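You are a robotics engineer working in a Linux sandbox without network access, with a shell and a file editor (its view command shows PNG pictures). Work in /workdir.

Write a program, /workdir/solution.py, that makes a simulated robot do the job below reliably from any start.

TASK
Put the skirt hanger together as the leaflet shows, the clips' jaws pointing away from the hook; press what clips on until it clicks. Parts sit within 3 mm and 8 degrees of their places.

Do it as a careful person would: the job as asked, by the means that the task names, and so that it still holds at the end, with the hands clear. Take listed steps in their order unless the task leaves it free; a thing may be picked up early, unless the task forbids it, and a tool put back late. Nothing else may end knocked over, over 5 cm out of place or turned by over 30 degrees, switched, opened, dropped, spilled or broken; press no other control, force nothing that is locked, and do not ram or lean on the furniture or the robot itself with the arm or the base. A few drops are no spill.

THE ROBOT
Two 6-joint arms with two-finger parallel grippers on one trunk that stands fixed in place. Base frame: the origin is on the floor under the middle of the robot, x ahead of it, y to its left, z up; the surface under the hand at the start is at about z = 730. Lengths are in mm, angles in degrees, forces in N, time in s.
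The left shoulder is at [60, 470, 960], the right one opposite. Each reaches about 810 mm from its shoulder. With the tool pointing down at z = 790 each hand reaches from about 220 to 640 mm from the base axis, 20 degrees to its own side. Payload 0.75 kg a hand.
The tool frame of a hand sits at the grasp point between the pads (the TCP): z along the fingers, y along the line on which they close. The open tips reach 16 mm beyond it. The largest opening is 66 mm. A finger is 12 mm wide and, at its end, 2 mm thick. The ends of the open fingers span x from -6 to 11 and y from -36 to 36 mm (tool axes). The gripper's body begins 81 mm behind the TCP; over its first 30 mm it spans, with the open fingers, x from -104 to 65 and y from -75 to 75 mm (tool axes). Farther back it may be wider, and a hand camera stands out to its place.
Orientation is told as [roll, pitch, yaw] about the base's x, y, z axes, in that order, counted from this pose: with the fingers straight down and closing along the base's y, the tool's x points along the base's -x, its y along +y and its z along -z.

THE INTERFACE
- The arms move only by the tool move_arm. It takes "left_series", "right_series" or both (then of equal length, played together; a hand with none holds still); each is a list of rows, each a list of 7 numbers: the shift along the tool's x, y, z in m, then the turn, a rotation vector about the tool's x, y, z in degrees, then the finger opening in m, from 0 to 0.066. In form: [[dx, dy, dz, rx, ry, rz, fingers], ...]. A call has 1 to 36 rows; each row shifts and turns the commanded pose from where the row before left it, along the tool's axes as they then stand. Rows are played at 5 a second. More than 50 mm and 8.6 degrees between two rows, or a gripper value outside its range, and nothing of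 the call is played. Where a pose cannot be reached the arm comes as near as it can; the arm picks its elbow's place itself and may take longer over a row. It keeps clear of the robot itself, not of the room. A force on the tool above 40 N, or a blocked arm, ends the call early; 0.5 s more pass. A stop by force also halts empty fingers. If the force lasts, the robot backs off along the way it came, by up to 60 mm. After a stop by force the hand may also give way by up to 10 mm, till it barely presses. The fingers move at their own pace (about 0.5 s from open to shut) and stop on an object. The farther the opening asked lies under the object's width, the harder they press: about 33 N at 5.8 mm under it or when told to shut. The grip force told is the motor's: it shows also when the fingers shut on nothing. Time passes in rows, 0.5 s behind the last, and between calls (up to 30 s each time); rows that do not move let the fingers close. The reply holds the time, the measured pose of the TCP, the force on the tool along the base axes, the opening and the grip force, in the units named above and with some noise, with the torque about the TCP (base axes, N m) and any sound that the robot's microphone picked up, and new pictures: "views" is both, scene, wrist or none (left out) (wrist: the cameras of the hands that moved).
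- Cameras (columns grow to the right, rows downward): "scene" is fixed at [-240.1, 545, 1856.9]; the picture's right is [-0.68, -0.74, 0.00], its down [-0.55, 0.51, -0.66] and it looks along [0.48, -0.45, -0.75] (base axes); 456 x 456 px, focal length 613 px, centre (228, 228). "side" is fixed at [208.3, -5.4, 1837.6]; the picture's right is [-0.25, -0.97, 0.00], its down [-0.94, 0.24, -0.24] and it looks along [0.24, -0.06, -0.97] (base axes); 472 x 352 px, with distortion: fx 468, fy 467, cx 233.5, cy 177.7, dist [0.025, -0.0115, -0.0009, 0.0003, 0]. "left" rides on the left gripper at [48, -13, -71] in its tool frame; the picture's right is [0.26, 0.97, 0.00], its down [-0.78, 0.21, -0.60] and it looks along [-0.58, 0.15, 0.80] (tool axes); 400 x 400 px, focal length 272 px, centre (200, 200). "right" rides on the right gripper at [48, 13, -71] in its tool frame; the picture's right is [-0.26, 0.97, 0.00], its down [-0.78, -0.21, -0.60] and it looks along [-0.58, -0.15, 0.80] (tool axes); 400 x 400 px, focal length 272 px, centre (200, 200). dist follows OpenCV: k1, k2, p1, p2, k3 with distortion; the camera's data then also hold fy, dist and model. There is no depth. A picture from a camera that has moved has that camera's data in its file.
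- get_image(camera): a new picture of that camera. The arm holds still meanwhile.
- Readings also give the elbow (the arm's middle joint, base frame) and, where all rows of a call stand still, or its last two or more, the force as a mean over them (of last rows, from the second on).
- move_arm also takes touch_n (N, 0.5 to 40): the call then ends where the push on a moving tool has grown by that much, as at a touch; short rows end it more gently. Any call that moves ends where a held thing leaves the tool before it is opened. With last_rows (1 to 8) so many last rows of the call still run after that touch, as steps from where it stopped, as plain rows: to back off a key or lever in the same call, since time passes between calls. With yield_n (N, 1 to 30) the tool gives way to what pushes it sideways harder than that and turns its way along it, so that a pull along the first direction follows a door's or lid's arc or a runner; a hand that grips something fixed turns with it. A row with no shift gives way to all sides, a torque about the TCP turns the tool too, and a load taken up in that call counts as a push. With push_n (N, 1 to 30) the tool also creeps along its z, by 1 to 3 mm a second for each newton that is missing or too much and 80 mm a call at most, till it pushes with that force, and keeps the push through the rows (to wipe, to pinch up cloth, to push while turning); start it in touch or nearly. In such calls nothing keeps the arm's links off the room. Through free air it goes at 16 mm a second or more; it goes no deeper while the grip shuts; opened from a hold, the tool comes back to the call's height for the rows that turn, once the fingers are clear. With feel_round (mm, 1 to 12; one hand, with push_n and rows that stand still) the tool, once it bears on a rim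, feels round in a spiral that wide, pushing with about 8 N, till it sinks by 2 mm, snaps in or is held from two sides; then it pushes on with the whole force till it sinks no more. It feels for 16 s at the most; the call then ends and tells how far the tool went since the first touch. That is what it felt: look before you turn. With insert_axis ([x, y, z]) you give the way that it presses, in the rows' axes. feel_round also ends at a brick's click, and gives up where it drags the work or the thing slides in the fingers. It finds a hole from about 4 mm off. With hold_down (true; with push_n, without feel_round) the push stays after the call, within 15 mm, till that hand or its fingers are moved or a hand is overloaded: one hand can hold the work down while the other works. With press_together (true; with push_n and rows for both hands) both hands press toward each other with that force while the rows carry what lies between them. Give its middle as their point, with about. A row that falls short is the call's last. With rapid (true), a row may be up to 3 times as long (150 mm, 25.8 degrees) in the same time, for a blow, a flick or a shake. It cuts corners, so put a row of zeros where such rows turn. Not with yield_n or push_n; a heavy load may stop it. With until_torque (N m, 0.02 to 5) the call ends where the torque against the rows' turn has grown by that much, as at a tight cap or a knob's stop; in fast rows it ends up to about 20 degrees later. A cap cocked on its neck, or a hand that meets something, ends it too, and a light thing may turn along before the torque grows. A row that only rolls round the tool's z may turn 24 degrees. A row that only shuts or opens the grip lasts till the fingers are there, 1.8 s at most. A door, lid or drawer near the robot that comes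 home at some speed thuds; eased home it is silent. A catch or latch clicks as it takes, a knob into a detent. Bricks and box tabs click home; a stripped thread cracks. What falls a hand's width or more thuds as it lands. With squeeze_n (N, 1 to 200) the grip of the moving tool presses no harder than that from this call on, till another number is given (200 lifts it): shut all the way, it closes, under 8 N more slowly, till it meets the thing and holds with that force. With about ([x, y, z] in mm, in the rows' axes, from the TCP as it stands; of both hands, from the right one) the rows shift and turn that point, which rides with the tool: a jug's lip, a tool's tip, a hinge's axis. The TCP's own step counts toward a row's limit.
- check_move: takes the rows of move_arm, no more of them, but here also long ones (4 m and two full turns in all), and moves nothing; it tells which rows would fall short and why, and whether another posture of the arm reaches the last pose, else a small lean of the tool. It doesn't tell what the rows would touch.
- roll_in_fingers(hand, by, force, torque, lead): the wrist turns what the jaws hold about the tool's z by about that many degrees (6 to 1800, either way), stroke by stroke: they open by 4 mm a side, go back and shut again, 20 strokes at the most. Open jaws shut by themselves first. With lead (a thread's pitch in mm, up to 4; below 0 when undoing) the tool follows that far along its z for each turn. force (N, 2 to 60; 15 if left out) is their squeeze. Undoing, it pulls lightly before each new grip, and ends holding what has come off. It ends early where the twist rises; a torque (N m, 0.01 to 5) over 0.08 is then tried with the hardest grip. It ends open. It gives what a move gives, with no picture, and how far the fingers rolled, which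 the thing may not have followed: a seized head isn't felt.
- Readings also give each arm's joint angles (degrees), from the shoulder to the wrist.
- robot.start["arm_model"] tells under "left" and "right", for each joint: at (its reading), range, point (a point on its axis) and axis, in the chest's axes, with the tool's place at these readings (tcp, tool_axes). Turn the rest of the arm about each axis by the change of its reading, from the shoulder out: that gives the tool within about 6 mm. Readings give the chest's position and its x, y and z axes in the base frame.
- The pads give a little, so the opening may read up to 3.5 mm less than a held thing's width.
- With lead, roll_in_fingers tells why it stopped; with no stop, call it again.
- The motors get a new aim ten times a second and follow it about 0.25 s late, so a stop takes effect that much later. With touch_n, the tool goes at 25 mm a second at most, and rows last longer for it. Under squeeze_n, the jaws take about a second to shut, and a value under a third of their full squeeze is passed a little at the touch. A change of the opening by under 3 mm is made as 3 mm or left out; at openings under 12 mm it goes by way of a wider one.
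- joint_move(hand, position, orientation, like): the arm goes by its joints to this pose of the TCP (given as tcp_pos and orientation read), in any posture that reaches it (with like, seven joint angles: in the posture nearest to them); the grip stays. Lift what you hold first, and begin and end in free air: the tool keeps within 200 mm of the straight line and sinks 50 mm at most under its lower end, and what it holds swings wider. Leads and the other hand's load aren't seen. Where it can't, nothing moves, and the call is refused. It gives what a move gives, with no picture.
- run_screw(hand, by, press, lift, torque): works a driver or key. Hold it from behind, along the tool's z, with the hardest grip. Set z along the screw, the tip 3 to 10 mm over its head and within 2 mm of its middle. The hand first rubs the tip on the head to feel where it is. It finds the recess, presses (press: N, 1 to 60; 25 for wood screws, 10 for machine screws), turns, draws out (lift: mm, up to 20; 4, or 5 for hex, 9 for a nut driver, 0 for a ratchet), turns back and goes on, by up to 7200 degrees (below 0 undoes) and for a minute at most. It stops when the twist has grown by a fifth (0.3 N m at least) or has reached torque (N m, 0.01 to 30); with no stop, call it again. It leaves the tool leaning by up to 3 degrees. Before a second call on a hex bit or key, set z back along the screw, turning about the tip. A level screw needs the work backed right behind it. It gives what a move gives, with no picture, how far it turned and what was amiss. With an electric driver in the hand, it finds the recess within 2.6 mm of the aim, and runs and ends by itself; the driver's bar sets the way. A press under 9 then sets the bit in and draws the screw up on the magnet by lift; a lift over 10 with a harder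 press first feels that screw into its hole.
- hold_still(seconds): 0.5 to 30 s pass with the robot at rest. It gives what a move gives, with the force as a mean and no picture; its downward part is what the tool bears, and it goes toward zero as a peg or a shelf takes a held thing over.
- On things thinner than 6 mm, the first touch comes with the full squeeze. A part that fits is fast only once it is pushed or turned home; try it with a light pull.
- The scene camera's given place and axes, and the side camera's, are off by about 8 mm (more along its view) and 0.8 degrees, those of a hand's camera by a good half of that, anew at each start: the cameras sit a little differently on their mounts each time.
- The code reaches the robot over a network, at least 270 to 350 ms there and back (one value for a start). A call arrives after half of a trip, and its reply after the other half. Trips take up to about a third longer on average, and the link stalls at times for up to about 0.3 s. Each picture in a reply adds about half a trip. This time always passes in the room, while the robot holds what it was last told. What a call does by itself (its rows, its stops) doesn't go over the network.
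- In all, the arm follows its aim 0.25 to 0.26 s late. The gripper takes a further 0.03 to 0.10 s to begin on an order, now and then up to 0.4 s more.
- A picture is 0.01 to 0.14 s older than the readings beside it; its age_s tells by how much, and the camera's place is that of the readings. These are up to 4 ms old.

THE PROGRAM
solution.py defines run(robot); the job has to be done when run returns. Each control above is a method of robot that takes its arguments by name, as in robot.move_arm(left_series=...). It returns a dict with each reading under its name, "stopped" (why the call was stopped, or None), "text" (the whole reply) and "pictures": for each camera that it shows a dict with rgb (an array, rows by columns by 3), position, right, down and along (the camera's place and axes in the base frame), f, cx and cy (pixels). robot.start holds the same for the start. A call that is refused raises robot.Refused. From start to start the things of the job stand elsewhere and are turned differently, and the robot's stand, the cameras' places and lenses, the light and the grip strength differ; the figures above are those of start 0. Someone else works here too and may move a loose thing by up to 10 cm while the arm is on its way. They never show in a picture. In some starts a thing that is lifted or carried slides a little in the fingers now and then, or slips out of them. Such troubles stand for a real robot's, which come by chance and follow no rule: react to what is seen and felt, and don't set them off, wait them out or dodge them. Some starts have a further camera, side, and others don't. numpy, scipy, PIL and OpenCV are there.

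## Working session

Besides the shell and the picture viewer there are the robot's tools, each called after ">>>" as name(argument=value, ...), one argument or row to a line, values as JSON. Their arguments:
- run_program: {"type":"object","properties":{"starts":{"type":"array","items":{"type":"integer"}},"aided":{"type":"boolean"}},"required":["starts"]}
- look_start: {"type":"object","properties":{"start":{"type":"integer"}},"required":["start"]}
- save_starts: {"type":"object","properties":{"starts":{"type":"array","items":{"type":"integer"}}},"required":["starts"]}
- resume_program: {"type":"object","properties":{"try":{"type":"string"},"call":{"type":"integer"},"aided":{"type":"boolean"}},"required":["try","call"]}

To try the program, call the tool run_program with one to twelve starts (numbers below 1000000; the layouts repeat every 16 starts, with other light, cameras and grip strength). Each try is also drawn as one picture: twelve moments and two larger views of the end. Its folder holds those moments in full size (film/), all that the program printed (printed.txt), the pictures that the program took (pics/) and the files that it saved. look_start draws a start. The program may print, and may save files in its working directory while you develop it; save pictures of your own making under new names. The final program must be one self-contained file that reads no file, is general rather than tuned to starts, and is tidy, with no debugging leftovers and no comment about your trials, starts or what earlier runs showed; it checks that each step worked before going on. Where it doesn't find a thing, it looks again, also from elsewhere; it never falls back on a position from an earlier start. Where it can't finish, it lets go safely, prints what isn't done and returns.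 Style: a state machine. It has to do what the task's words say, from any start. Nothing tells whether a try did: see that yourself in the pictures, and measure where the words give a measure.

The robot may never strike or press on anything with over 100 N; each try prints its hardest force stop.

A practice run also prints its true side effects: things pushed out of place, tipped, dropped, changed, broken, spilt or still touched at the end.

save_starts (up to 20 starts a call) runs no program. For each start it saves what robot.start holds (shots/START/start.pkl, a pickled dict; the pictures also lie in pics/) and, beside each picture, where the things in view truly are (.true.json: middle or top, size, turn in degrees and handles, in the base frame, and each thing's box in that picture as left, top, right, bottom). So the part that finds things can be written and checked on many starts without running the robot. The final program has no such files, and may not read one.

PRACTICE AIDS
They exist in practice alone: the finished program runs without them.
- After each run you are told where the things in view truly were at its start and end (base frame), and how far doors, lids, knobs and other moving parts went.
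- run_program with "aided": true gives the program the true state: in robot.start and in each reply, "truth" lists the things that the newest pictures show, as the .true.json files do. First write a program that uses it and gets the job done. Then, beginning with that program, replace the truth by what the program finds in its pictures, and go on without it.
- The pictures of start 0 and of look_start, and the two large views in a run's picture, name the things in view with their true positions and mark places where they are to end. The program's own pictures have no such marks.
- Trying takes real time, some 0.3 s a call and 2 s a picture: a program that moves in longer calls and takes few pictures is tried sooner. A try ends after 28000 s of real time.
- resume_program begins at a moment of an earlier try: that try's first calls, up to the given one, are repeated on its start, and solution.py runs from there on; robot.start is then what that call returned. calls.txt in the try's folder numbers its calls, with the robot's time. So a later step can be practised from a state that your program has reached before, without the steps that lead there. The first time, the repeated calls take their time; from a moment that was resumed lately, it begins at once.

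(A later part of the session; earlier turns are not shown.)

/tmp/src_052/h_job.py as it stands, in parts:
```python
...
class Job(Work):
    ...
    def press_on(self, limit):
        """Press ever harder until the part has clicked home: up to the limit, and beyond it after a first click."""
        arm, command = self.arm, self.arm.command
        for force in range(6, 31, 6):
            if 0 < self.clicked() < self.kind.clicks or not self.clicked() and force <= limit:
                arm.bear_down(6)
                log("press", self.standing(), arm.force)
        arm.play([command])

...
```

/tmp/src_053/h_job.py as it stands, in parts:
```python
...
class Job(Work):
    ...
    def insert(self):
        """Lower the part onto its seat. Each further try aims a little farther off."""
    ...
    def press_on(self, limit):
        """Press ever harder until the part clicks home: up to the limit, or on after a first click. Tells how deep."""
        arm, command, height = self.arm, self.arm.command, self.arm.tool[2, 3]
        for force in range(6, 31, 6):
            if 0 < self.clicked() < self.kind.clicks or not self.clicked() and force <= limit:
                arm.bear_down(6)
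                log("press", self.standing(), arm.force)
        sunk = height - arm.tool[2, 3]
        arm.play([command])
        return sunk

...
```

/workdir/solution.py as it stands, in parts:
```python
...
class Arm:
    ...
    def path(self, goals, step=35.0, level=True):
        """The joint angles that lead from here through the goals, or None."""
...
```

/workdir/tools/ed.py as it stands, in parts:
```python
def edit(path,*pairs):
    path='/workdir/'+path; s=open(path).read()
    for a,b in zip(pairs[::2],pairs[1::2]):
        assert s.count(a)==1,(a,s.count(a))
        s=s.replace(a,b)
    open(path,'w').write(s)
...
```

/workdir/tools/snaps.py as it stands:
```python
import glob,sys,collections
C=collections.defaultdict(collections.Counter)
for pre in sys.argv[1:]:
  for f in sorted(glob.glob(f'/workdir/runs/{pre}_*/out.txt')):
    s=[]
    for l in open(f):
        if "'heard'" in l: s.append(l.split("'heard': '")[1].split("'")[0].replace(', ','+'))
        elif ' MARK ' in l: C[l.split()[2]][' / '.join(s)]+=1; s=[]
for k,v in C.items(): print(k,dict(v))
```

>>> run_program(
  starts=[70001,123458,200004,314165,424246,500007,611112,654329,777770,808091,900013,999998],
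)

```text
start 70001: the program ran to its end; ended at 1493 s after 631 calls; force stops 0; side effects: none; picture: runs/064_start70001/film.png
truly, at the start (base frame, mm): hanger frame middle [434.0, -60.0, 741.0], turned -20.0 degrees; clip bar middle [450.0, 180.0, 748.0], turned 0.0 degrees; clip bar middle [450.0, 223.0, 748.0], turned 0.0 degrees; clip bar middle [450.0, 266.0, 748.0], turned 0.0 degrees; side strip middle [450.0, 310.0, 747.0], turned -90.0 degrees; side strip middle [450.0, 356.0, 747.0], turned -90.0 degrees; skirt clip middle [334.0, -331.0, 745.0], turned -82.0 degrees; skirt clip middle [339.0, -404.0, 745.0], turned -91.0 degrees; skirt clip middle [344.0, -480.0, 745.0], turned -84.0 degrees; skirt clip middle [412.0, -325.0, 745.0], turned -82.0 degrees; skirt clip middle [405.0, -414.0, 745.0], turned -96.0 degrees; skirt clip middle [422.0, -475.0, 745.0], turned -84.0 degrees; hanger hook middle [534.0, -336.0, 746.0], turned -86.0 degrees; head plate middle [480.0, -455.0, 739.0], turned -86.0 degrees; size marker middle [531.0, -452.0, 743.0], turned -86.0 degrees; corner cap middle [580.0, -419.0, 742.0], turned 4.0 degrees
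truly, at the end (base frame, mm): hanger frame middle [377.0, -96.0, 741.0], turned -89.0 degrees; clip bar middle [413.0, -96.0, 743.0], turned -89.0 degrees; clip bar middle [353.0, -97.0, 743.0], turned -89.0 degrees; clip bar middle [293.0, -97.0, 743.0], turned -89.0 degrees; side strip middle [354.0, -231.0, 749.0], turned -89.0 degrees; side strip middle [351.0, 39.0, 749.0], turned -89.0 degrees; skirt clip middle [403.0, -171.0, 743.0], turned -89.0 degrees; skirt clip middle [342.0, -21.0, 743.0], turned -89.0 degrees; skirt clip middle [283.0, -172.0, 743.0], turned -90.0 degrees; skirt clip middle [402.0, -21.0, 743.0], turned -89.0 degrees; skirt clip middle [282.0, -22.0, 743.0], turned -90.0 degrees; skirt clip middle [343.0, -171.0, 743.0], turned -90.0 degrees; hanger hook middle [507.0, -94.0, 742.0], turned -89.0 degrees; head plate middle [463.0, -95.0, 751.0], turned 91.0 degrees; size marker middle [491.0, -95.0, 744.0], turned 91.0 degrees; corner cap middle [461.0, 40.0, 745.0], turned 34.0 degrees
The clip does not go on as it is held, and is laid aside.
The clip does not go on as it is held, and is laid aside.
The plate has slipped out of the fingers.
The hanger is assembled.

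start 123458: the program ran to its end; ended at 1194 s after 505 calls; force stops 0; side effects: none; picture: runs/064_start123458/film.png
truly, at the start (base frame, mm): hanger frame middle [418.0, -64.0, 741.0], turned -132.0 degrees; clip bar middle [450.0, 180.0, 748.0], turned 0.0 degrees; clip bar middle [450.0, 223.0, 748.0], turned 0.0 degrees; clip bar middle [450.0, 266.0, 748.0], turned 0.0 degrees; side strip middle [450.0, 310.0, 747.0], turned -90.0 degrees; side strip middle [450.0, 356.0, 747.0], turned -90.0 degrees; skirt clip middle [335.0, -321.0, 745.0], turned -86.0 degrees; skirt clip middle [335.0, -394.0, 745.0], turned -95.0 degrees; skirt clip middle [335.0, -470.0, 745.0], turned -88.0 degrees; skirt clip middle [413.0, -321.0, 745.0], turned -86.0 degrees; skirt clip middle [408.0, -394.0, 745.0], turned -27.0 degrees; skirt clip middle [413.0, -470.0, 745.0], turned -88.0 degrees; hanger hook middle [534.0, -340.0, 746.0], turned -90.0 degrees; head plate middle [472.0, -455.0, 739.0], turned -90.0 degrees; size marker middle [523.0, -455.0, 743.0], turned -90.0 degrees; corner cap middle [563.0, -462.0, 742.0], turned -109.0 degrees
truly, at the end (base frame, mm): hanger frame middle [377.0, -93.0, 741.0], turned -88.0 degrees; clip bar middle [412.0, -91.0, 743.0], turned -88.0 degrees; clip bar middle [352.0, -93.0, 743.0], turned -88.0 degrees; clip bar middle [292.0, -95.0, 743.0], turned -88.0 degrees; side strip middle [356.0, -228.0, 749.0], turned -88.0 degrees; side strip middle [348.0, 42.0, 749.0], turned -88.0 degrees; skirt clip middle [400.0, -17.0, 743.0], turned -88.0 degrees; skirt clip middle [344.0, -169.0, 743.0], turned -89.0 degrees; skirt clip middle [284.0, -170.0, 743.0], turned -89.0 degrees; skirt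 clip middle [404.0, -167.0, 743.0], turned -88.0 degrees; skirt clip middle [340.0, -19.0, 743.0], turned -89.0 degrees; skirt clip middle [280.0, -20.0, 743.0], turned -88.0 degrees; hanger hook middle [506.0, -88.0, 742.0], turned -87.0 degrees; head plate middle [462.0, -90.0, 751.0], turned -88.0 degrees; size marker middle [490.0, -89.0, 744.0], turned -88.0 degrees; corner cap middle [458.0, 45.0, 745.0], turned -78.0 degrees
The hanger is assembled.

start 200004: the program ran to its end; ended at 1372 s after 550 calls; force stops 0; side effects: none; picture: runs/064_start200004/film.png
truly, at the start (base frame, mm): hanger frame middle [500.0, -30.0, 741.0], turned 92.0 degrees; clip bar middle [433.0, 180.0, 748.0], turned -2.0 degrees; clip bar middle [434.0, 223.0, 748.0], turned -2.0 degrees; clip bar middle [436.0, 266.0, 748.0], turned -2.0 degrees; side strip middle [437.0, 310.0, 747.0], turned -92.0 degrees; side strip middle [438.0, 356.0, 747.0], turned -92.0 degrees; skirt clip middle [334.0, -349.0, 745.0], turned -81.0 degrees; skirt clip middle [341.0, -422.0, 745.0], turned -90.0 degrees; skirt clip middle [348.0, -498.0, 745.0], turned -83.0 degrees; skirt clip middle [412.0, -342.0, 745.0], turned -81.0 degrees; skirt clip middle [415.0, -440.0, 745.0], turned -54.0 degrees; skirt clip middle [426.0, -491.0, 745.0], turned -83.0 degrees; hanger hook middle [535.0, -350.0, 746.0], turned -85.0 degrees; head plate middle [483.0, -471.0, 739.0], turned -85.0 degrees; size marker middle [534.0, -466.0, 743.0], turned -85.0 degrees; corner cap middle [568.0, -429.0, 742.0], turned 26.0 degrees
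truly, at the end (base frame, mm): hanger frame middle [377.0, -97.0, 741.0], turned -89.0 degrees; clip bar middle [413.0, -97.0, 743.0], turned -89.0 degrees; clip bar middle [353.0, -97.0, 743.0], turned -90.0 degrees; clip bar middle [293.0, -97.0, 743.0], turned 90.0 degrees; side strip middle [354.0, -232.0, 749.0], turned -90.0 degrees; side strip middle [352.0, 38.0, 749.0], turned -89.0 degrees; skirt clip middle [402.0, -21.0, 743.0], turned -90.0 degrees; skirt clip middle [404.0, -171.0, 743.0], turned -90.0 degrees; skirt clip middle [282.0, -22.0, 743.0], turned -89.0 degrees; skirt clip middle [284.0, -172.0, 743.0], turned -90.0 degrees; skirt clip middle [344.0, -172.0, 743.0], turned -90.0 degrees; skirt clip middle [342.0, -22.0, 743.0], turned -90.0 degrees; hanger hook middle [507.0, -95.0, 742.0], turned -89.0 degrees; head plate middle [463.0, -96.0, 751.0], turned 90.0 degrees; size marker middle [491.0, -95.0, 744.0], turned 91.0 degrees; corner cap middle [462.0, 39.0, 745.0], turned 56.0 degrees
The hanger is assembled.

start 314165: the program ran to its end; ended at 1157 s after 473 calls; force stops 0; side effects: none; picture: runs/064_start314165/film.png
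truly, at the start (base frame, mm): hanger frame middle [443.0, -58.0, 741.0], turned -34.0 degrees; clip bar middle [450.0, 180.0, 748.0], turned 0.0 degrees; clip bar middle [450.0, 223.0, 748.0], turned 0.0 degrees; clip bar middle [450.0, 266.0, 748.0], turned 0.0 degrees; side strip middle [450.0, 310.0, 747.0], turned -90.0 degrees; side strip middle [450.0, 356.0, 747.0], turned -90.0 degrees; skirt clip middle [331.0, -322.0, 745.0], turned -86.0 degrees; skirt clip middle [330.0, -395.0, 745.0], turned -95.0 degrees; skirt clip middle [329.0, -472.0, 745.0], turned -88.0 degrees; skirt clip middle [409.0, -322.0, 745.0], turned -86.0 degrees; skirt clip middle [408.0, -396.0, 745.0], turned -95.0 degrees; skirt clip middle [407.0, -472.0, 745.0], turned -88.0 degrees; hanger hook middle [530.0, -343.0, 746.0], turned -90.0 degrees; head plate middle [466.0, -457.0, 739.0], turned -90.0 degrees; size marker middle [517.0, -458.0, 743.0], turned -90.0 degrees; corner cap middle [570.0, -428.0, 742.0], turned 0.0 degrees
truly, at the end (base frame, mm): hanger frame middle [380.0, -88.0, 741.0], turned -89.0 degrees; clip bar middle [416.0, -87.0, 743.0], turned -89.0 degrees; clip bar middle [356.0, -88.0, 743.0], turned -89.0 degrees; clip bar middle [296.0, -89.0, 743.0], turned -89.0 degrees; side strip middle [359.0, -223.0, 749.0], turned -89.0 degrees; side strip middle [353.0, 47.0, 749.0], turned -88.0 degrees; skirt clip middle [404.0, -12.0, 743.0], turned -88.0 degrees; skirt clip middle [407.0, -162.0, 743.0], turned -90.0 degrees; skirt clip middle [347.0, -163.0, 743.0], turned -89.0 degrees; skirt clip middle [287.0, -165.0, 743.0], turned -89.0 degrees; skirt clip middle [344.0, -14.0, 743.0], turned -89.0 degrees; skirt clip middle [284.0, -15.0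, 743.0], turned -89.0 degrees; hanger hook middle [510.0, -85.0, 742.0], turned -89.0 degrees; head plate middle [466.0, -86.0, 751.0], turned -88.0 degrees; size marker middle [494.0, -86.0, 744.0], turned -89.0 degrees; corner cap middle [463.0, 49.0, 745.0], turned 31.0 degrees
The hook has slipped out of the fingers.
The hanger is assembled.

start 424246: the program ran to its end; ended at 1107 s after 458 calls; force stops 0; side effects: none; picture: runs/064_start424246/film.png
truly, at the start (base frame, mm): hanger frame middle [353.0, -116.0, 741.0], turned -81.0 degrees; clip bar middle [400.0, 130.0, 748.0], turned 0.0 degrees; clip bar middle [400.0, 173.0, 748.0], turned 0.0 degrees; clip bar middle [400.0, 216.0, 748.0], turned 0.0 degrees; side strip middle [400.0, 260.0, 747.0], turned -90.0 degrees; side strip middle [400.0, 306.0, 747.0], turned -90.0 degrees; skirt clip middle [285.0, -371.0, 745.0], turned -86.0 degrees; skirt clip middle [285.0, -444.0, 745.0], turned -95.0 degrees; skirt clip middle [285.0, -520.0, 745.0], turned -88.0 degrees; skirt clip middle [365.0, -385.0, 745.0], turned 135.0 degrees; skirt clip middle [363.0, -444.0, 745.0], turned -95.0 degrees; skirt clip middle [363.0, -520.0, 745.0], turned -88.0 degrees; hanger hook middle [484.0, -390.0, 746.0], turned -90.0 degrees; head plate middle [422.0, -505.0, 739.0], turned -90.0 degrees; size marker middle [473.0, -505.0, 743.0], turned -90.0 degrees; corner cap middle [525.0, -475.0, 742.0], turned 0.0 degrees
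truly, at the end (base frame, mm): hanger frame middle [371.0, -100.0, 741.0], turned -80.0 degrees; clip bar middle [406.0, -94.0, 743.0], turned -80.0 degrees; clip bar middle [347.0, -104.0, 743.0], turned -80.0 degrees; clip bar middle [288.0, -115.0, 743.0], turned -80.0 degrees; side strip middle [371.0, -237.0, 749.0], turned -80.0 degrees; side strip middle [323.0, 28.0, 749.0], turned -80.0 degrees; skirt clip middle [383.0, -22.0, 743.0], turned -80.0 degrees; skirt clip middle [291.0, -190.0, 743.0], turned -80.0 degrees; skirt clip middle [265.0, -43.0, 743.0], turned -79.0 degrees; skirt clip middle [350.0, -180.0, 743.0], turned -80.0 degrees; skirt clip middle [409.0, -169.0, 743.0], turned -80.0 degrees; skirt clip middle [324.0, -33.0, 743.0], turned -79.0 degrees; hanger hook middle [499.0, -77.0, 742.0], turned -79.0 degrees; head plate middle [455.0, -85.0, 751.0], turned 101.0 degrees; size marker middle [483.0, -80.0, 744.0], turned 100.0 degrees; corner cap middle [431.0, 48.0, 745.0], turned -140.0 degrees
The hanger is assembled.

start 500007: the program ran to its end; ended at 1149 s after 472 calls; force stops 0; side effects: none; picture: runs/064_start500007/film.png
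truly, at the start (base frame, mm): hanger frame middle [511.0, -78.0, 741.0], turned 97.0 degrees; clip bar middle [450.0, 180.0, 748.0], turned 0.0 degrees; clip bar middle [450.0, 223.0, 748.0], turned 0.0 degrees; clip bar middle [450.0, 266.0, 748.0], turned 0.0 degrees; side strip middle [450.0, 310.0, 747.0], turned -90.0 degrees; side strip middle [450.0, 356.0, 747.0], turned -90.0 degrees; skirt clip middle [335.0, -321.0, 745.0], turned -86.0 degrees; skirt clip middle [335.0, -394.0, 745.0], turned -95.0 degrees; skirt clip middle [335.0, -470.0, 745.0], turned -88.0 degrees; skirt clip middle [411.0, -322.0, 745.0], turned 108.0 degrees; skirt clip middle [411.0, -412.0, 745.0], turned -83.0 degrees; skirt clip middle [413.0, -470.0, 745.0], turned -88.0 degrees; hanger hook middle [534.0, -340.0, 746.0], turned -90.0 degrees; head plate middle [472.0, -455.0, 739.0], turned -90.0 degrees; size marker middle [523.0, -455.0, 743.0], turned -90.0 degrees; corner cap middle [637.0, -506.0, 737.0], turned 12.0 degrees
truly, at the end (base frame, mm): hanger frame middle [384.0, -71.0, 741.0], turned -91.0 degrees; clip bar middle [419.0, -73.0, 743.0], turned -91.0 degrees; clip bar middle [360.0, -71.0, 743.0], turned -91.0 degrees; clip bar middle [299.0, -70.0, 743.0], turned -91.0 degrees; side strip middle [357.0, -206.0, 749.0], turned 89.0 degrees; side strip middle [363.0, 64.0, 749.0], turned -91.0 degrees; skirt clip middle [411.0, 3.0, 743.0], turned -90.0 degrees; skirt clip middle [408.0, -147.0, 743.0], turned -91.0 degrees; skirt clip middle [351.0, 4.0, 743.0], turned -91.0 degrees; skirt clip middle [291.0, 6.0, 743.0], turned -91.0 degrees; skirt clip middle [288.0, -144.0, 743.0], turned -92.0 degrees; skirt clip middle [348.0, -146.0, 743.0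], turned -91.0 degrees; hanger hook middle [514.0, -74.0, 742.0], turned -91.0 degrees; head plate middle [470.0, -73.0, 751.0], turned 89.0 degrees; size marker middle [498.0, -74.0, 744.0], turned -91.0 degrees; corner cap middle [467.0, -208.0, 745.0], turned -170.0 degrees
The hanger is assembled.

start 611112: the program ran to its end; ended at 1264 s after 500 calls; force stops 0; side effects: none; picture: runs/064_start611112/film.png
truly, at the start (base frame, mm): hanger frame middle [399.0, -151.0, 741.0], turned 169.0 degrees; clip bar middle [400.0, 80.0, 748.0], turned 0.0 degrees; clip bar middle [400.0, 123.0, 748.0], turned 0.0 degrees; clip bar middle [400.0, 166.0, 748.0], turned 0.0 degrees; side strip middle [400.0, 210.0, 747.0], turned -90.0 degrees; side strip middle [400.0, 256.0, 747.0], turned -90.0 degrees; skirt clip middle [285.0, -421.0, 745.0], turned -86.0 degrees; skirt clip middle [285.0, -494.0, 745.0], turned -95.0 degrees; skirt clip middle [285.0, -570.0, 745.0], turned -88.0 degrees; skirt clip middle [359.0, -435.0, 745.0], turned 12.0 degrees; skirt clip middle [363.0, -494.0, 745.0], turned -95.0 degrees; skirt clip middle [363.0, -570.0, 745.0], turned -88.0 degrees; hanger hook middle [484.0, -440.0, 746.0], turned -90.0 degrees; head plate middle [422.0, -555.0, 739.0], turned -90.0 degrees; size marker middle [473.0, -555.0, 743.0], turned -90.0 degrees; corner cap middle [525.0, -525.0, 742.0], turned 0.0 degrees
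truly, at the end (base frame, mm): hanger frame middle [374.0, -126.0, 741.0], turned -91.0 degrees; clip bar middle [409.0, -126.0, 743.0], turned -91.0 degrees; clip bar middle [349.0, -126.0, 743.0], turned -91.0 degrees; clip bar middle [290.0, -125.0, 743.0], turned -91.0 degrees; side strip middle [348.0, -261.0, 749.0], turned -91.0 degrees; side strip middle [351.0, 9.0, 749.0], turned -90.0 degrees; skirt clip middle [399.0, -201.0, 743.0], turned -91.0 degrees; skirt clip middle [280.0, -50.0, 743.0], turned -90.0 degrees; skirt clip middle [339.0, -200.0, 743.0], turned -91.0 degrees; skirt clip middle [400.0, -51.0, 743.0], turned -89.0 degrees; skirt clip middle [340.0, -50.0, 743.0], turned -91.0 degrees; skirt clip middle [279.0, -200.0, 743.0], turned -91.0 degrees; hanger hook middle [504.0, -127.0, 742.0], turned -91.0 degrees; head plate middle [460.0, -127.0, 751.0], turned 89.0 degrees; size marker middle [488.0, -127.0, 744.0], turned -90.0 degrees; corner cap middle [461.0, 8.0, 745.0], turned 60.0 degrees
The hanger is assembled.

start 654329: the program ran to its end; ended at 1018 s after 422 calls; force stops 0; side effects: none; picture: runs/064_start654329/film.png
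truly, at the start (base frame, mm): hanger frame middle [408.0, -63.0, 741.0], turned -98.0 degrees; clip bar middle [450.0, 180.0, 748.0], turned 0.0 degrees; clip bar middle [450.0, 223.0, 748.0], turned 0.0 degrees; clip bar middle [450.0, 266.0, 748.0], turned 0.0 degrees; side strip middle [450.0, 310.0, 747.0], turned -90.0 degrees; side strip middle [450.0, 356.0, 747.0], turned -90.0 degrees; skirt clip middle [335.0, -321.0, 745.0], turned -86.0 degrees; skirt clip middle [335.0, -394.0, 745.0], turned -95.0 degrees; skirt clip middle [335.0, -470.0, 745.0], turned -88.0 degrees; skirt clip middle [413.0, -321.0, 745.0], turned -86.0 degrees; skirt clip middle [413.0, -394.0, 745.0], turned -95.0 degrees; skirt clip middle [413.0, -470.0, 745.0], turned -88.0 degrees; hanger hook middle [534.0, -340.0, 746.0], turned -90.0 degrees; head plate middle [472.0, -455.0, 739.0], turned -90.0 degrees; size marker middle [523.0, -455.0, 743.0], turned -90.0 degrees; corner cap middle [595.0, -415.0, 742.0], turned 112.0 degrees
truly, at the end (base frame, mm): hanger frame middle [378.0, -85.0, 741.0], turned -89.0 degrees; clip bar middle [414.0, -85.0, 743.0], turned -90.0 degrees; clip bar middle [354.0, -85.0, 743.0], turned -89.0 degrees; clip bar middle [294.0, -86.0, 743.0], turned -89.0 degrees; side strip middle [355.0, -220.0, 749.0], turned -89.0 degrees; side strip middle [352.0, 50.0, 749.0], turned -89.0 degrees; skirt clip middle [403.0, -10.0, 743.0], turned -89.0 degrees; skirt clip middle [404.0, -160.0, 743.0], turned -90.0 degrees; skirt clip middle [344.0, -160.0, 743.0], turned -90.0 degrees; skirt clip middle [283.0, -11.0, 743.0], turned -90.0 degrees; skirt clip middle [343.0, -10.0, 743.0], turned -90.0 degrees; skirt clip middle [284.0, -161.0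, 743.0], turned -90.0 degrees; hanger hook middle [508.0, -84.0, 742.0], turned -90.0 degrees; head plate middle [464.0, -84.0, 751.0], turned 91.0 degrees; size marker middle [492.0, -84.0, 744.0], turned -90.0 degrees; corner cap middle [465.0, -219.0, 745.0], turned 142.0 degrees
The hanger is assembled.

start 777770: the program ran to its end; ended at 1071 s after 442 calls; force stops 0; side effects: none; picture: runs/064_start777770/film.png
truly, at the start (base frame, mm): hanger frame middle [390.0, -46.0, 741.0], turned -40.0 degrees; clip bar middle [400.0, 180.0, 748.0], turned 0.0 degrees; clip bar middle [400.0, 223.0, 748.0], turned 0.0 degrees; clip bar middle [400.0, 266.0, 748.0], turned 0.0 degrees; side strip middle [400.0, 310.0, 747.0], turned -90.0 degrees; side strip middle [400.0, 356.0, 747.0], turned -90.0 degrees; skirt clip middle [284.0, -324.0, 745.0], turned -86.0 degrees; skirt clip middle [283.0, -397.0, 745.0], turned -95.0 degrees; skirt clip middle [283.0, -474.0, 745.0], turned -88.0 degrees; skirt clip middle [362.0, -325.0, 745.0], turned -86.0 degrees; skirt clip middle [361.0, -398.0, 745.0], turned -95.0 degrees; skirt clip middle [361.0, -474.0, 745.0], turned -88.0 degrees; hanger hook middle [483.0, -345.0, 746.0], turned -90.0 degrees; head plate middle [420.0, -459.0, 739.0], turned -90.0 degrees; size marker middle [471.0, -460.0, 743.0], turned -90.0 degrees; corner cap middle [523.0, -430.0, 742.0], turned 0.0 degrees
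truly, at the end (base frame, mm): hanger frame middle [384.0, -89.0, 741.0], turned -90.0 degrees; clip bar middle [419.0, -89.0, 743.0], turned -90.0 degrees; clip bar middle [359.0, -88.0, 743.0], turned -91.0 degrees; clip bar middle [299.0, -88.0, 743.0], turned 89.0 degrees; side strip middle [359.0, -224.0, 749.0], turned 89.0 degrees; side strip middle [361.0, 46.0, 749.0], turned -90.0 degrees; skirt clip middle [349.0, -163.0, 743.0], turned -91.0 degrees; skirt clip middle [290.0, -13.0, 743.0], turned -91.0 degrees; skirt clip middle [289.0, -163.0, 743.0], turned -89.0 degrees; skirt clip middle [410.0, -14.0, 743.0], turned -90.0 degrees; skirt clip middle [409.0, -164.0, 743.0], turned -91.0 degrees; skirt clip middle [350.0, -14.0, 743.0], turned -90.0 degrees; hanger hook middle [514.0, -90.0, 742.0], turned -91.0 degrees; head plate middle [470.0, -89.0, 751.0], turned -91.0 degrees; size marker middle [498.0, -90.0, 744.0], turned -91.0 degrees; corner cap middle [471.0, 46.0, 745.0], turned 90.0 degrees
The hanger is assembled.

start 808091: the program ran to its end; ended at 1087 s after 451 calls; force stops 0; side effects: none; picture: runs/064_start808091/film.png
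truly, at the start (base frame, mm): hanger frame middle [437.0, -6.0, 741.0], turned -174.0 degrees; clip bar middle [450.0, 180.0, 748.0], turned 0.0 degrees; clip bar middle [450.0, 223.0, 748.0], turned 0.0 degrees; clip bar middle [450.0, 266.0, 748.0], turned 0.0 degrees; side strip middle [450.0, 310.0, 747.0], turned -90.0 degrees; side strip middle [450.0, 356.0, 747.0], turned -90.0 degrees; skirt clip middle [335.0, -321.0, 745.0], turned -86.0 degrees; skirt clip middle [335.0, -394.0, 745.0], turned -95.0 degrees; skirt clip middle [335.0, -470.0, 745.0], turned -88.0 degrees; skirt clip middle [413.0, -321.0, 745.0], turned -86.0 degrees; skirt clip middle [430.0, -377.0, 745.0], turned 118.0 degrees; skirt clip middle [413.0, -470.0, 745.0], turned -88.0 degrees; hanger hook middle [534.0, -340.0, 746.0], turned -90.0 degrees; head plate middle [472.0, -455.0, 739.0], turned -90.0 degrees; size marker middle [523.0, -455.0, 743.0], turned -90.0 degrees; corner cap middle [575.0, -425.0, 742.0], turned 0.0 degrees
truly, at the end (base frame, mm): hanger frame middle [374.0, -86.0, 741.0], turned -89.0 degrees; clip bar middle [410.0, -86.0, 743.0], turned -89.0 degrees; clip bar middle [350.0, -86.0, 743.0], turned -89.0 degrees; clip bar middle [289.0, -87.0, 743.0], turned -89.0 degrees; side strip middle [351.0, -221.0, 749.0], turned 91.0 degrees; side strip middle [348.0, 49.0, 749.0], turned -89.0 degrees; skirt clip middle [279.0, -11.0, 743.0], turned -90.0 degrees; skirt clip middle [341.0, -161.0, 743.0], turned -90.0 degrees; skirt clip middle [281.0, -161.0, 743.0], turned -90.0 degrees; skirt clip middle [399.0, -10.0, 743.0], turned -89.0 degrees; skirt clip middle [401.0, -160.0, 743.0], turned -89.0 degrees; skirt clip middle [339.0, -11.0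, 743.0], turned -90.0 degrees; hanger hook middle [504.0, -85.0, 742.0], turned -90.0 degrees; head plate middle [460.0, -85.0, 751.0], turned -90.0 degrees; size marker middle [488.0, -85.0, 744.0], turned 91.0 degrees; corner cap middle [458.0, 50.0, 745.0], turned -2.0 degrees
The hanger is assembled.

start 900013: the program ran to its end; ended at 1304 s after 553 calls; force stops 0; side effects: none; picture: runs/064_start900013/film.png
truly, at the start (base frame, mm): hanger frame middle [457.0, -85.0, 741.0], turned -13.0 degrees; clip bar middle [450.0, 180.0, 748.0], turned 0.0 degrees; clip bar middle [450.0, 223.0, 748.0], turned 0.0 degrees; clip bar middle [450.0, 266.0, 748.0], turned 0.0 degrees; side strip middle [450.0, 310.0, 747.0], turned -90.0 degrees; side strip middle [450.0, 356.0, 747.0], turned -90.0 degrees; skirt clip middle [340.0, -318.0, 745.0], turned -89.0 degrees; skirt clip middle [337.0, -391.0, 745.0], turned -98.0 degrees; skirt clip middle [333.0, -467.0, 745.0], turned -91.0 degrees; skirt clip middle [405.0, -336.0, 745.0], turned -144.0 degrees; skirt clip middle [415.0, -395.0, 745.0], turned -98.0 degrees; skirt clip middle [411.0, -471.0, 745.0], turned -91.0 degrees; hanger hook middle [539.0, -346.0, 746.0], turned -93.0 degrees; head plate middle [471.0, -458.0, 739.0], turned -93.0 degrees; size marker middle [522.0, -461.0, 743.0], turned -93.0 degrees; corner cap middle [590.0, -427.0, 742.0], turned -13.0 degrees
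truly, at the end (base frame, mm): hanger frame middle [381.0, -84.0, 741.0], turned -90.0 degrees; clip bar middle [416.0, -83.0, 743.0], turned -90.0 degrees; clip bar middle [356.0, -84.0, 743.0], turned -90.0 degrees; clip bar middle [296.0, -84.0, 743.0], turned -90.0 degrees; side strip middle [357.0, -219.0, 749.0], turned 91.0 degrees; side strip middle [355.0, 51.0, 749.0], turned -89.0 degrees; skirt clip middle [406.0, -8.0, 743.0], turned -90.0 degrees; skirt clip middle [407.0, -158.0, 743.0], turned -90.0 degrees; skirt clip middle [346.0, -9.0, 743.0], turned -89.0 degrees; skirt clip middle [347.0, -159.0, 743.0], turned -90.0 degrees; skirt clip middle [287.0, -159.0, 743.0], turned -90.0 degrees; skirt clip middle [286.0, -9.0, 743.0], turned -90.0 degrees; hanger hook middle [511.0, -83.0, 742.0], turned -90.0 degrees; head plate middle [466.0, -83.0, 751.0], turned 90.0 degrees; size marker middle [494.0, -83.0, 744.0], turned 91.0 degrees; corner cap middle [467.0, -218.0, 745.0], turned 18.0 degrees
The hanger is assembled.

start 999998: the program ran to its end; ended at 1080 s after 460 calls; force stops 0; side effects: none; picture: runs/064_start999998/film.png
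truly, at the start (base frame, mm): hanger frame middle [412.0, -111.0, 741.0], turned -98.0 degrees; clip bar middle [450.0, 130.0, 748.0], turned 0.0 degrees; clip bar middle [450.0, 173.0, 748.0], turned 0.0 degrees; clip bar middle [450.0, 216.0, 748.0], turned 0.0 degrees; side strip middle [450.0, 260.0, 747.0], turned -90.0 degrees; side strip middle [450.0, 306.0, 747.0], turned -90.0 degrees; skirt clip middle [335.0, -371.0, 745.0], turned -86.0 degrees; skirt clip middle [335.0, -444.0, 745.0], turned -95.0 degrees; skirt clip middle [335.0, -520.0, 745.0], turned -88.0 degrees; skirt clip middle [413.0, -371.0, 745.0], turned -86.0 degrees; skirt clip middle [413.0, -444.0, 745.0], turned -95.0 degrees; skirt clip middle [413.0, -520.0, 745.0], turned -88.0 degrees; hanger hook middle [534.0, -390.0, 746.0], turned -90.0 degrees; head plate middle [472.0, -505.0, 739.0], turned -90.0 degrees; size marker middle [523.0, -505.0, 743.0], turned -90.0 degrees; corner cap middle [579.0, -511.0, 742.0], turned -86.0 degrees
truly, at the end (base frame, mm): hanger frame middle [382.0, -99.0, 741.0], turned -90.0 degrees; clip bar middle [418.0, -99.0, 743.0], turned -90.0 degrees; clip bar middle [358.0, -99.0, 743.0], turned -90.0 degrees; clip bar middle [298.0, -99.0, 743.0], turned -90.0 degrees; side strip middle [357.0, -234.0, 749.0], turned -90.0 degrees; side strip middle [359.0, 36.0, 749.0], turned -90.0 degrees; skirt clip middle [408.0, -24.0, 743.0], turned -91.0 degrees; skirt clip middle [348.0, -24.0, 743.0], turned -90.0 degrees; skirt clip middle [288.0, -24.0, 743.0], turned -91.0 degrees; skirt clip middle [407.0, -174.0, 743.0], turned -91.0 degrees; skirt clip middle [347.0, -174.0, 743.0], turned -91.0 degrees; skirt clip middle [287.0,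 -174.0, 743.0], turned -91.0 degrees; hanger hook middle [512.0, -100.0, 742.0], turned -91.0 degrees; head plate middle [468.0, -100.0, 751.0], turned 90.0 degrees; size marker middle [496.0, -100.0, 744.0], turned 90.0 degrees; corner cap middle [469.0, 35.0, 745.0], turned -26.0 degrees
The hanger is assembled.
```

```bash
cd /workdir && python3 tools/sum.py 064 | cut -c1-230 | head -3; python3 tools/snaps.py 064 | tr '\n' ';' | cut -c1-330; echo; grep -n -B9 "STATE set_aside" runs/064_start70001/out.txt | grep -vE "see frame" | cut -c1-130
```

```text
064_start70001 re:68[ff] 1:46[t1] 2:33 3:32 4:30 5:25[t1] 6:106[aside SETBA@279 SETBA@292 aside t3] 7:23[t1] 8:32[ff] 9:19 10:22 11:16 12:21 13:82[ff STOP@486 SETBA@487 DROPP@488 s RESCU@495 ff t3] 14:34 15:21[t1] 16:20 ||  #631 E
064_start123458 re:81[ff] 1:35 2:34 3:61[t3] 4:41[t1] 5:18 6:20 7:21 8:18 9:19 10:24 11:29 12:16 13:19 14:33[t1] 15:17 16:18 ||  #505 END 16 t= 1193.8 cpu 48
064_start200004 re:73 1:37 2:47[t1] 3:36 4:37 5:20 6:37[t1] 7:20 8:25 9:31[t2] 10:40[t1] 11:33[s*2] 12:28 13:21 14:21 15:23 16:20 ||  #550 END 16 t= 1371.5 cpu 69
ready {'': 12};1 {'': 12};2 {'': 12};3 {'': 12};4 {'snap': 12};5 {'snap': 12};6 {'snap': 12};7 {'snap': 12};8 {'snap': 12};9 {'snap': 12};10 {'snap': 12};11 {'snap': 12};12 {'': 12};13 {'snap+snap': 12};14 {'snap': 12};15 {'snap': 12};16 {'snap': 12};

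349-#272 STATE carry clip
350-#273 held 0.74 165.74 [ 0.55  0.03  1.6  -0.3  -9.92 -0.45] 46.7
352-#273 STATE insert clip
353-#277 hover [-0.73 -0.02 14.49  0.03  0.01 -0.17] 
354-#278 probe [-2.74  1.27  8.57  0.13  0.21 -0.16] [-4.3 -5.6  5. ]
355-#278 STATE retry clip
357-#279 STATE carry clip
358:#279 STATE set_aside clip
--
368-#290 STATE bring_frame clip
369-#290 STATE carry clip
370-#292 held 0.84 167.35 [  1.65  -0.02   4.21  -0.11 -10.77  -0.5 ] 46.7
372-#292 STATE lay_down clip
373-#292 SETBACK lay_down:1993 go:864
374-#292 STATE recover clip
375-#294 STATE bring_frame clip
376-#294 STATE carry clip
377:#294 STATE set_aside clip
```

```bash
cd /workdir && awk '/MARK 5 /,/MARK 6 /' runs/064_start70001/out.txt | grep -vE "see frame|STATE (insert|choose)" | cut -c1-125 | sed -n 1,75p
```

```text
#234 MARK 5 t= 624.8 cpu 30
#234 STATE inspect clip
#234 move right 2.78 (404.0 -328.0 735.0 y100.0 t0.0) (-3.8 0.9 19.7 y0.0 t180.0) True
#236 inspect 0.99 185.27 (409.8 -326.5 735.4 y-82.1 t0.8) 
#236 level (409.8 -326.7 735.4 y-82.2 t0.1) 28.95 21 True
#236 move right 2.25 (409.8 -326.7 735.4 y-82.2 t0.1) (-3.8 0.9 19.7 y0.0 t180.0) True
#237 inspect 0.83 192.25 (409.9 -328.0 736.7 y-82.1 t0.2) 
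#237 level (410.1 -327.9 736.2 y-82.0 t0.1) 22.06 150 True
#237 STATE pick clip
#240 at [ 0.23  1.32 -0.14 -0.1  -0.05  0.36] [-4.  -1.6  2.4] 62.0
#241 grip 46.7 [-3.8 -2.3  1.8]
#241 appears [-0.21 -0.08 -0.23 -0.02  1.56 -0.18] 0.91
#241 STATE lift clip
#242 STATE carry clip
#243 held 0.82 169.69 [ 0.09  0.06  0.15 -0.11  0.18 -0.09] 46.7
#247 hover [ 0.07 -0.67 13.38 -0.08 -0.21 -0.11] 
#248 probe [ 0.44 -0.57  7.28 -0.09 -0.1  -0.09] [-6.4 -7.1  7. ]
#249 down [-3.09  2.47  7.46  0.42  0.39 -0.09] [-7.7 -8.   9.3]
#249 STATE retry clip
#250 STATE carry clip
#251 held 0.91 168.67 [ 0.07  0.03 -0.1  -0.22 -0.03  0.  ] 46.7
#258 hover [-1.1   0.74 14.64  0.04  0.13  0.01] 
#259 probe [-3.44  0.65  7.21  0.23  0.53  0.23] [ 0.8 -0.4  4.8]
#260 down [-4.8   1.68  7.17  0.43  0.93  0.24] [-5.2 -6.8  8.4]
#260 STATE retry clip
#261 STATE carry clip
#262 held 0.88 169.92 [ 1.29  0.04  2.46 -0.22  0.49 -0.32] 46.7
#269 hover [-2.53  1.65 18.66  0.41  0.62  0.02] 
#270 probe [-2.14  2.2  15.48  0.51  0.61  0.23] [-1.9 -6.1 20.7]
#270 STATE retry clip
#272 STATE carry clip
#273 held 0.74 165.74 [ 0.55  0.03  1.6  -0.3  -9.92 -0.45] 46.7
#277 hover [-0.73 -0.02 14.49  0.03  0.01 -0.17] 
#278 probe [-2.74  1.27  8.57  0.13  0.21 -0.16] [-4.3 -5.6  5. ]
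#278 STATE retry clip
#279 STATE carry clip
#279 STATE set_aside clip
#279 STATE lay_down clip
#279 SETBACK lay_down:1993 go:864
#279 STATE recover clip
#281 STATE bring_frame clip
#281 drag left (-135.0 -50.2 17.2 y0.0 t180.0) 2 2
#286 gripped 17.1 (-50.0 -133.6 17.6 y-88.2 t179.9)
#287 dragged 17.1 [ 6.7 -6.4 -1.5]
#290 STATE bring_frame clip
#290 STATE carry clip
#292 held 0.84 167.35 [  1.65  -0.02   4.21  -0.11 -10.77  -0.5 ] 46.7
#292 STATE lay_down clip
#292 SETBACK lay_down:1993 go:864
#292 STATE recover clip
#294 STATE bring_frame clip
#294 STATE carry clip
#294 STATE set_aside clip
#294 STATE carry clip
#295 held 0.89 167.25 [  1.65  -0.03   4.2    0.14 -10.79  -0.49] 46.7
#295 STATE lay_down clip
#298 laid [ 0.13 -1.88  2.25 -0.03 -0.21 -0.04]
#300 STATE inspect clip
#300 move right 3.3 (523.5 -185.2 730.1 y90.1 t0.0) (-3.8 0.9 19.7 y0.0 t180.0) True
#301 inspect 0.92 184.56 (525.9 -184.8 731.2 y88.7 t0.8) 
#301 level (526.0 -185.0 730.9 y88.9 t0.1) 26.32 0 False
#301 STATE pick clip
#305 at [-1.42 -0.74  0.46  0.17 -0.33  0.01] [0.3 0.2 1.2] 62.0
#306 grip 46.7 [-6.2 -4.8  2.8]
#306 appears [ 0.24 -0.08 -0.71  0.03  1.58 -0.11] 0.98
#306 STATE lift clip
#307 STATE carry clip
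#308 held 0.85 172.58 [-0.03  0.06 -0.25 -0.05 -0.3  -0.01] 46.7
#310 hover [ 0.1   0.86 17.03  0.29  0.23 -0.03] 
#311 probe [-6.18  4.81 16.7   1.1   1.23  0.06] [ 0.8 -0.2 12.2]
#311 STATE retry clip
#312 STATE carry clip
#313 held 0.93 172.57 [-0.03  0.08 -0.34 -0.19 -0.45  0.02] 46.7
#316 hover [ 0.43 -0.21 13.85  0.01  0.06  0.06] 
#317 probe [-0.68  1.02  6.46  0.11  0.06  0.07] [-7.6 -9.9  3.9]
```

```bash
cd /workdir && python3 - <<'E'
import sys; sys.path.insert(0,'tools')
from ed import *
edit('src/h_job.py',
'''        """Press ever harder until the part clicks home: up to the limit, or on after a first click. Tells how deep."""
''','''        """Press ever harder until the part has clicked home: up to the limit, and beyond it after a first click.

        Tells how far the hand has sunk.
        """
''')
E
rm -rf /tmp/src_054; cp -r src /tmp/src_054; python3 tools/final.py && python3 -m py_compile solution.py && cp solution.py final_054.py && diff final_052.py solution.py; grep -nE "\bopen\(|pickle|truth|import " solution.py; grep -n "print(" solution.py
```

```text
LEFT P
longest line 120 lines 2129
1540c1540,1541
<         floors = (TRAY, self.kind.lying) if self.on_tray else (TABLE, self.frame[2, 3] + self.stage[2, 3])
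---
>         place = self.frame @ (self.seat if self.miss(part)[0] < 15 else self.stage)
>         floors = (TRAY, self.kind.lying) if self.on_tray else (TABLE, place[2, 3])
1583c1584,1586
<         self.held = flat(*TIP, off[5]) @ pose(-TIP) @ held
---
>         shift = off[0] + off[2] / 2  # across the line of sight
>         shift *= abs(shift) > 3.3 and fit.share > 0.7
>         self.held = flat(*TIP, off[5]) @ flat(shift, 0, 0) @ pose(-TIP) @ held
1589a1593,1596
>     def fingers_stand_out(self):
>         """Tells whether the fingers' ends reach so far below the held part that they would meet the hanger first."""
>         return act(inv(self.held), TIP)[2] < min(self.kind.point[2] - 3.5, -1)
> 
1943c1950
<         return self.insert if seen else self.set_aside
---
>         return self.insert if seen and (self.presses or not self.fingers_stand_out()) else self.set_aside
1946a1954
>         print(f"The {self.name} does not go on as it is held, and is laid aside.")
1992,1993c2000,2003
<         self.press_on(12 + 6 * (self.presses + self.kind.clicks) if self.kind.clicks else 6)
<         if not self.clicked() and (self.standing()[2] > self.kind.on or self.kind.clicks and self.presses < 3):
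---
>         sunk = self.press_on(12 + 6 * (self.presses + self.kind.clicks) if self.kind.clicks else 6)
>         unfinished = self.standing()[2] > self.kind.on or self.kind.clicks and self.presses < 3
>         slid = self.name == "plate" and sunk > 3  # its catches take more than the grip bears: the tips have to push
>         if unfinished and not (self.clicked() or slid):
2027,2028c2037,2041
<         """Press ever harder until the part has clicked home: up to the limit, and beyond it after a first click."""
<         arm, command = self.arm, self.arm.command
---
>         """Press ever harder until the part has clicked home: up to the limit, and beyond it after a first click.
> 
>         Tells how far the hand has sunk.
>         """
>         arm, command, height = self.arm, self.arm.command, self.arm.tool[2, 3]
2031a2045
>         sunk = height - arm.tool[2, 3]
2032a2047
>         return sunk
2067a2083
>         print(f"The {self.name} has slipped out of the fingers.")
5:import re
6:from collections import namedtuple
7:from contextlib import suppress
8:from itertools import product
10:import cv2
11:import numpy as np
1954:        print(f"The {self.name} does not go on as it is held, and is laid aside.")
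2083:        print(f"The {self.name} has slipped out of the fingers.")
2111:        print("Not done:", ", ".join(name for name, _ in STEPS[self.done:]) or "moving the hands away")
2125:        print("The hanger is assembled.")
```

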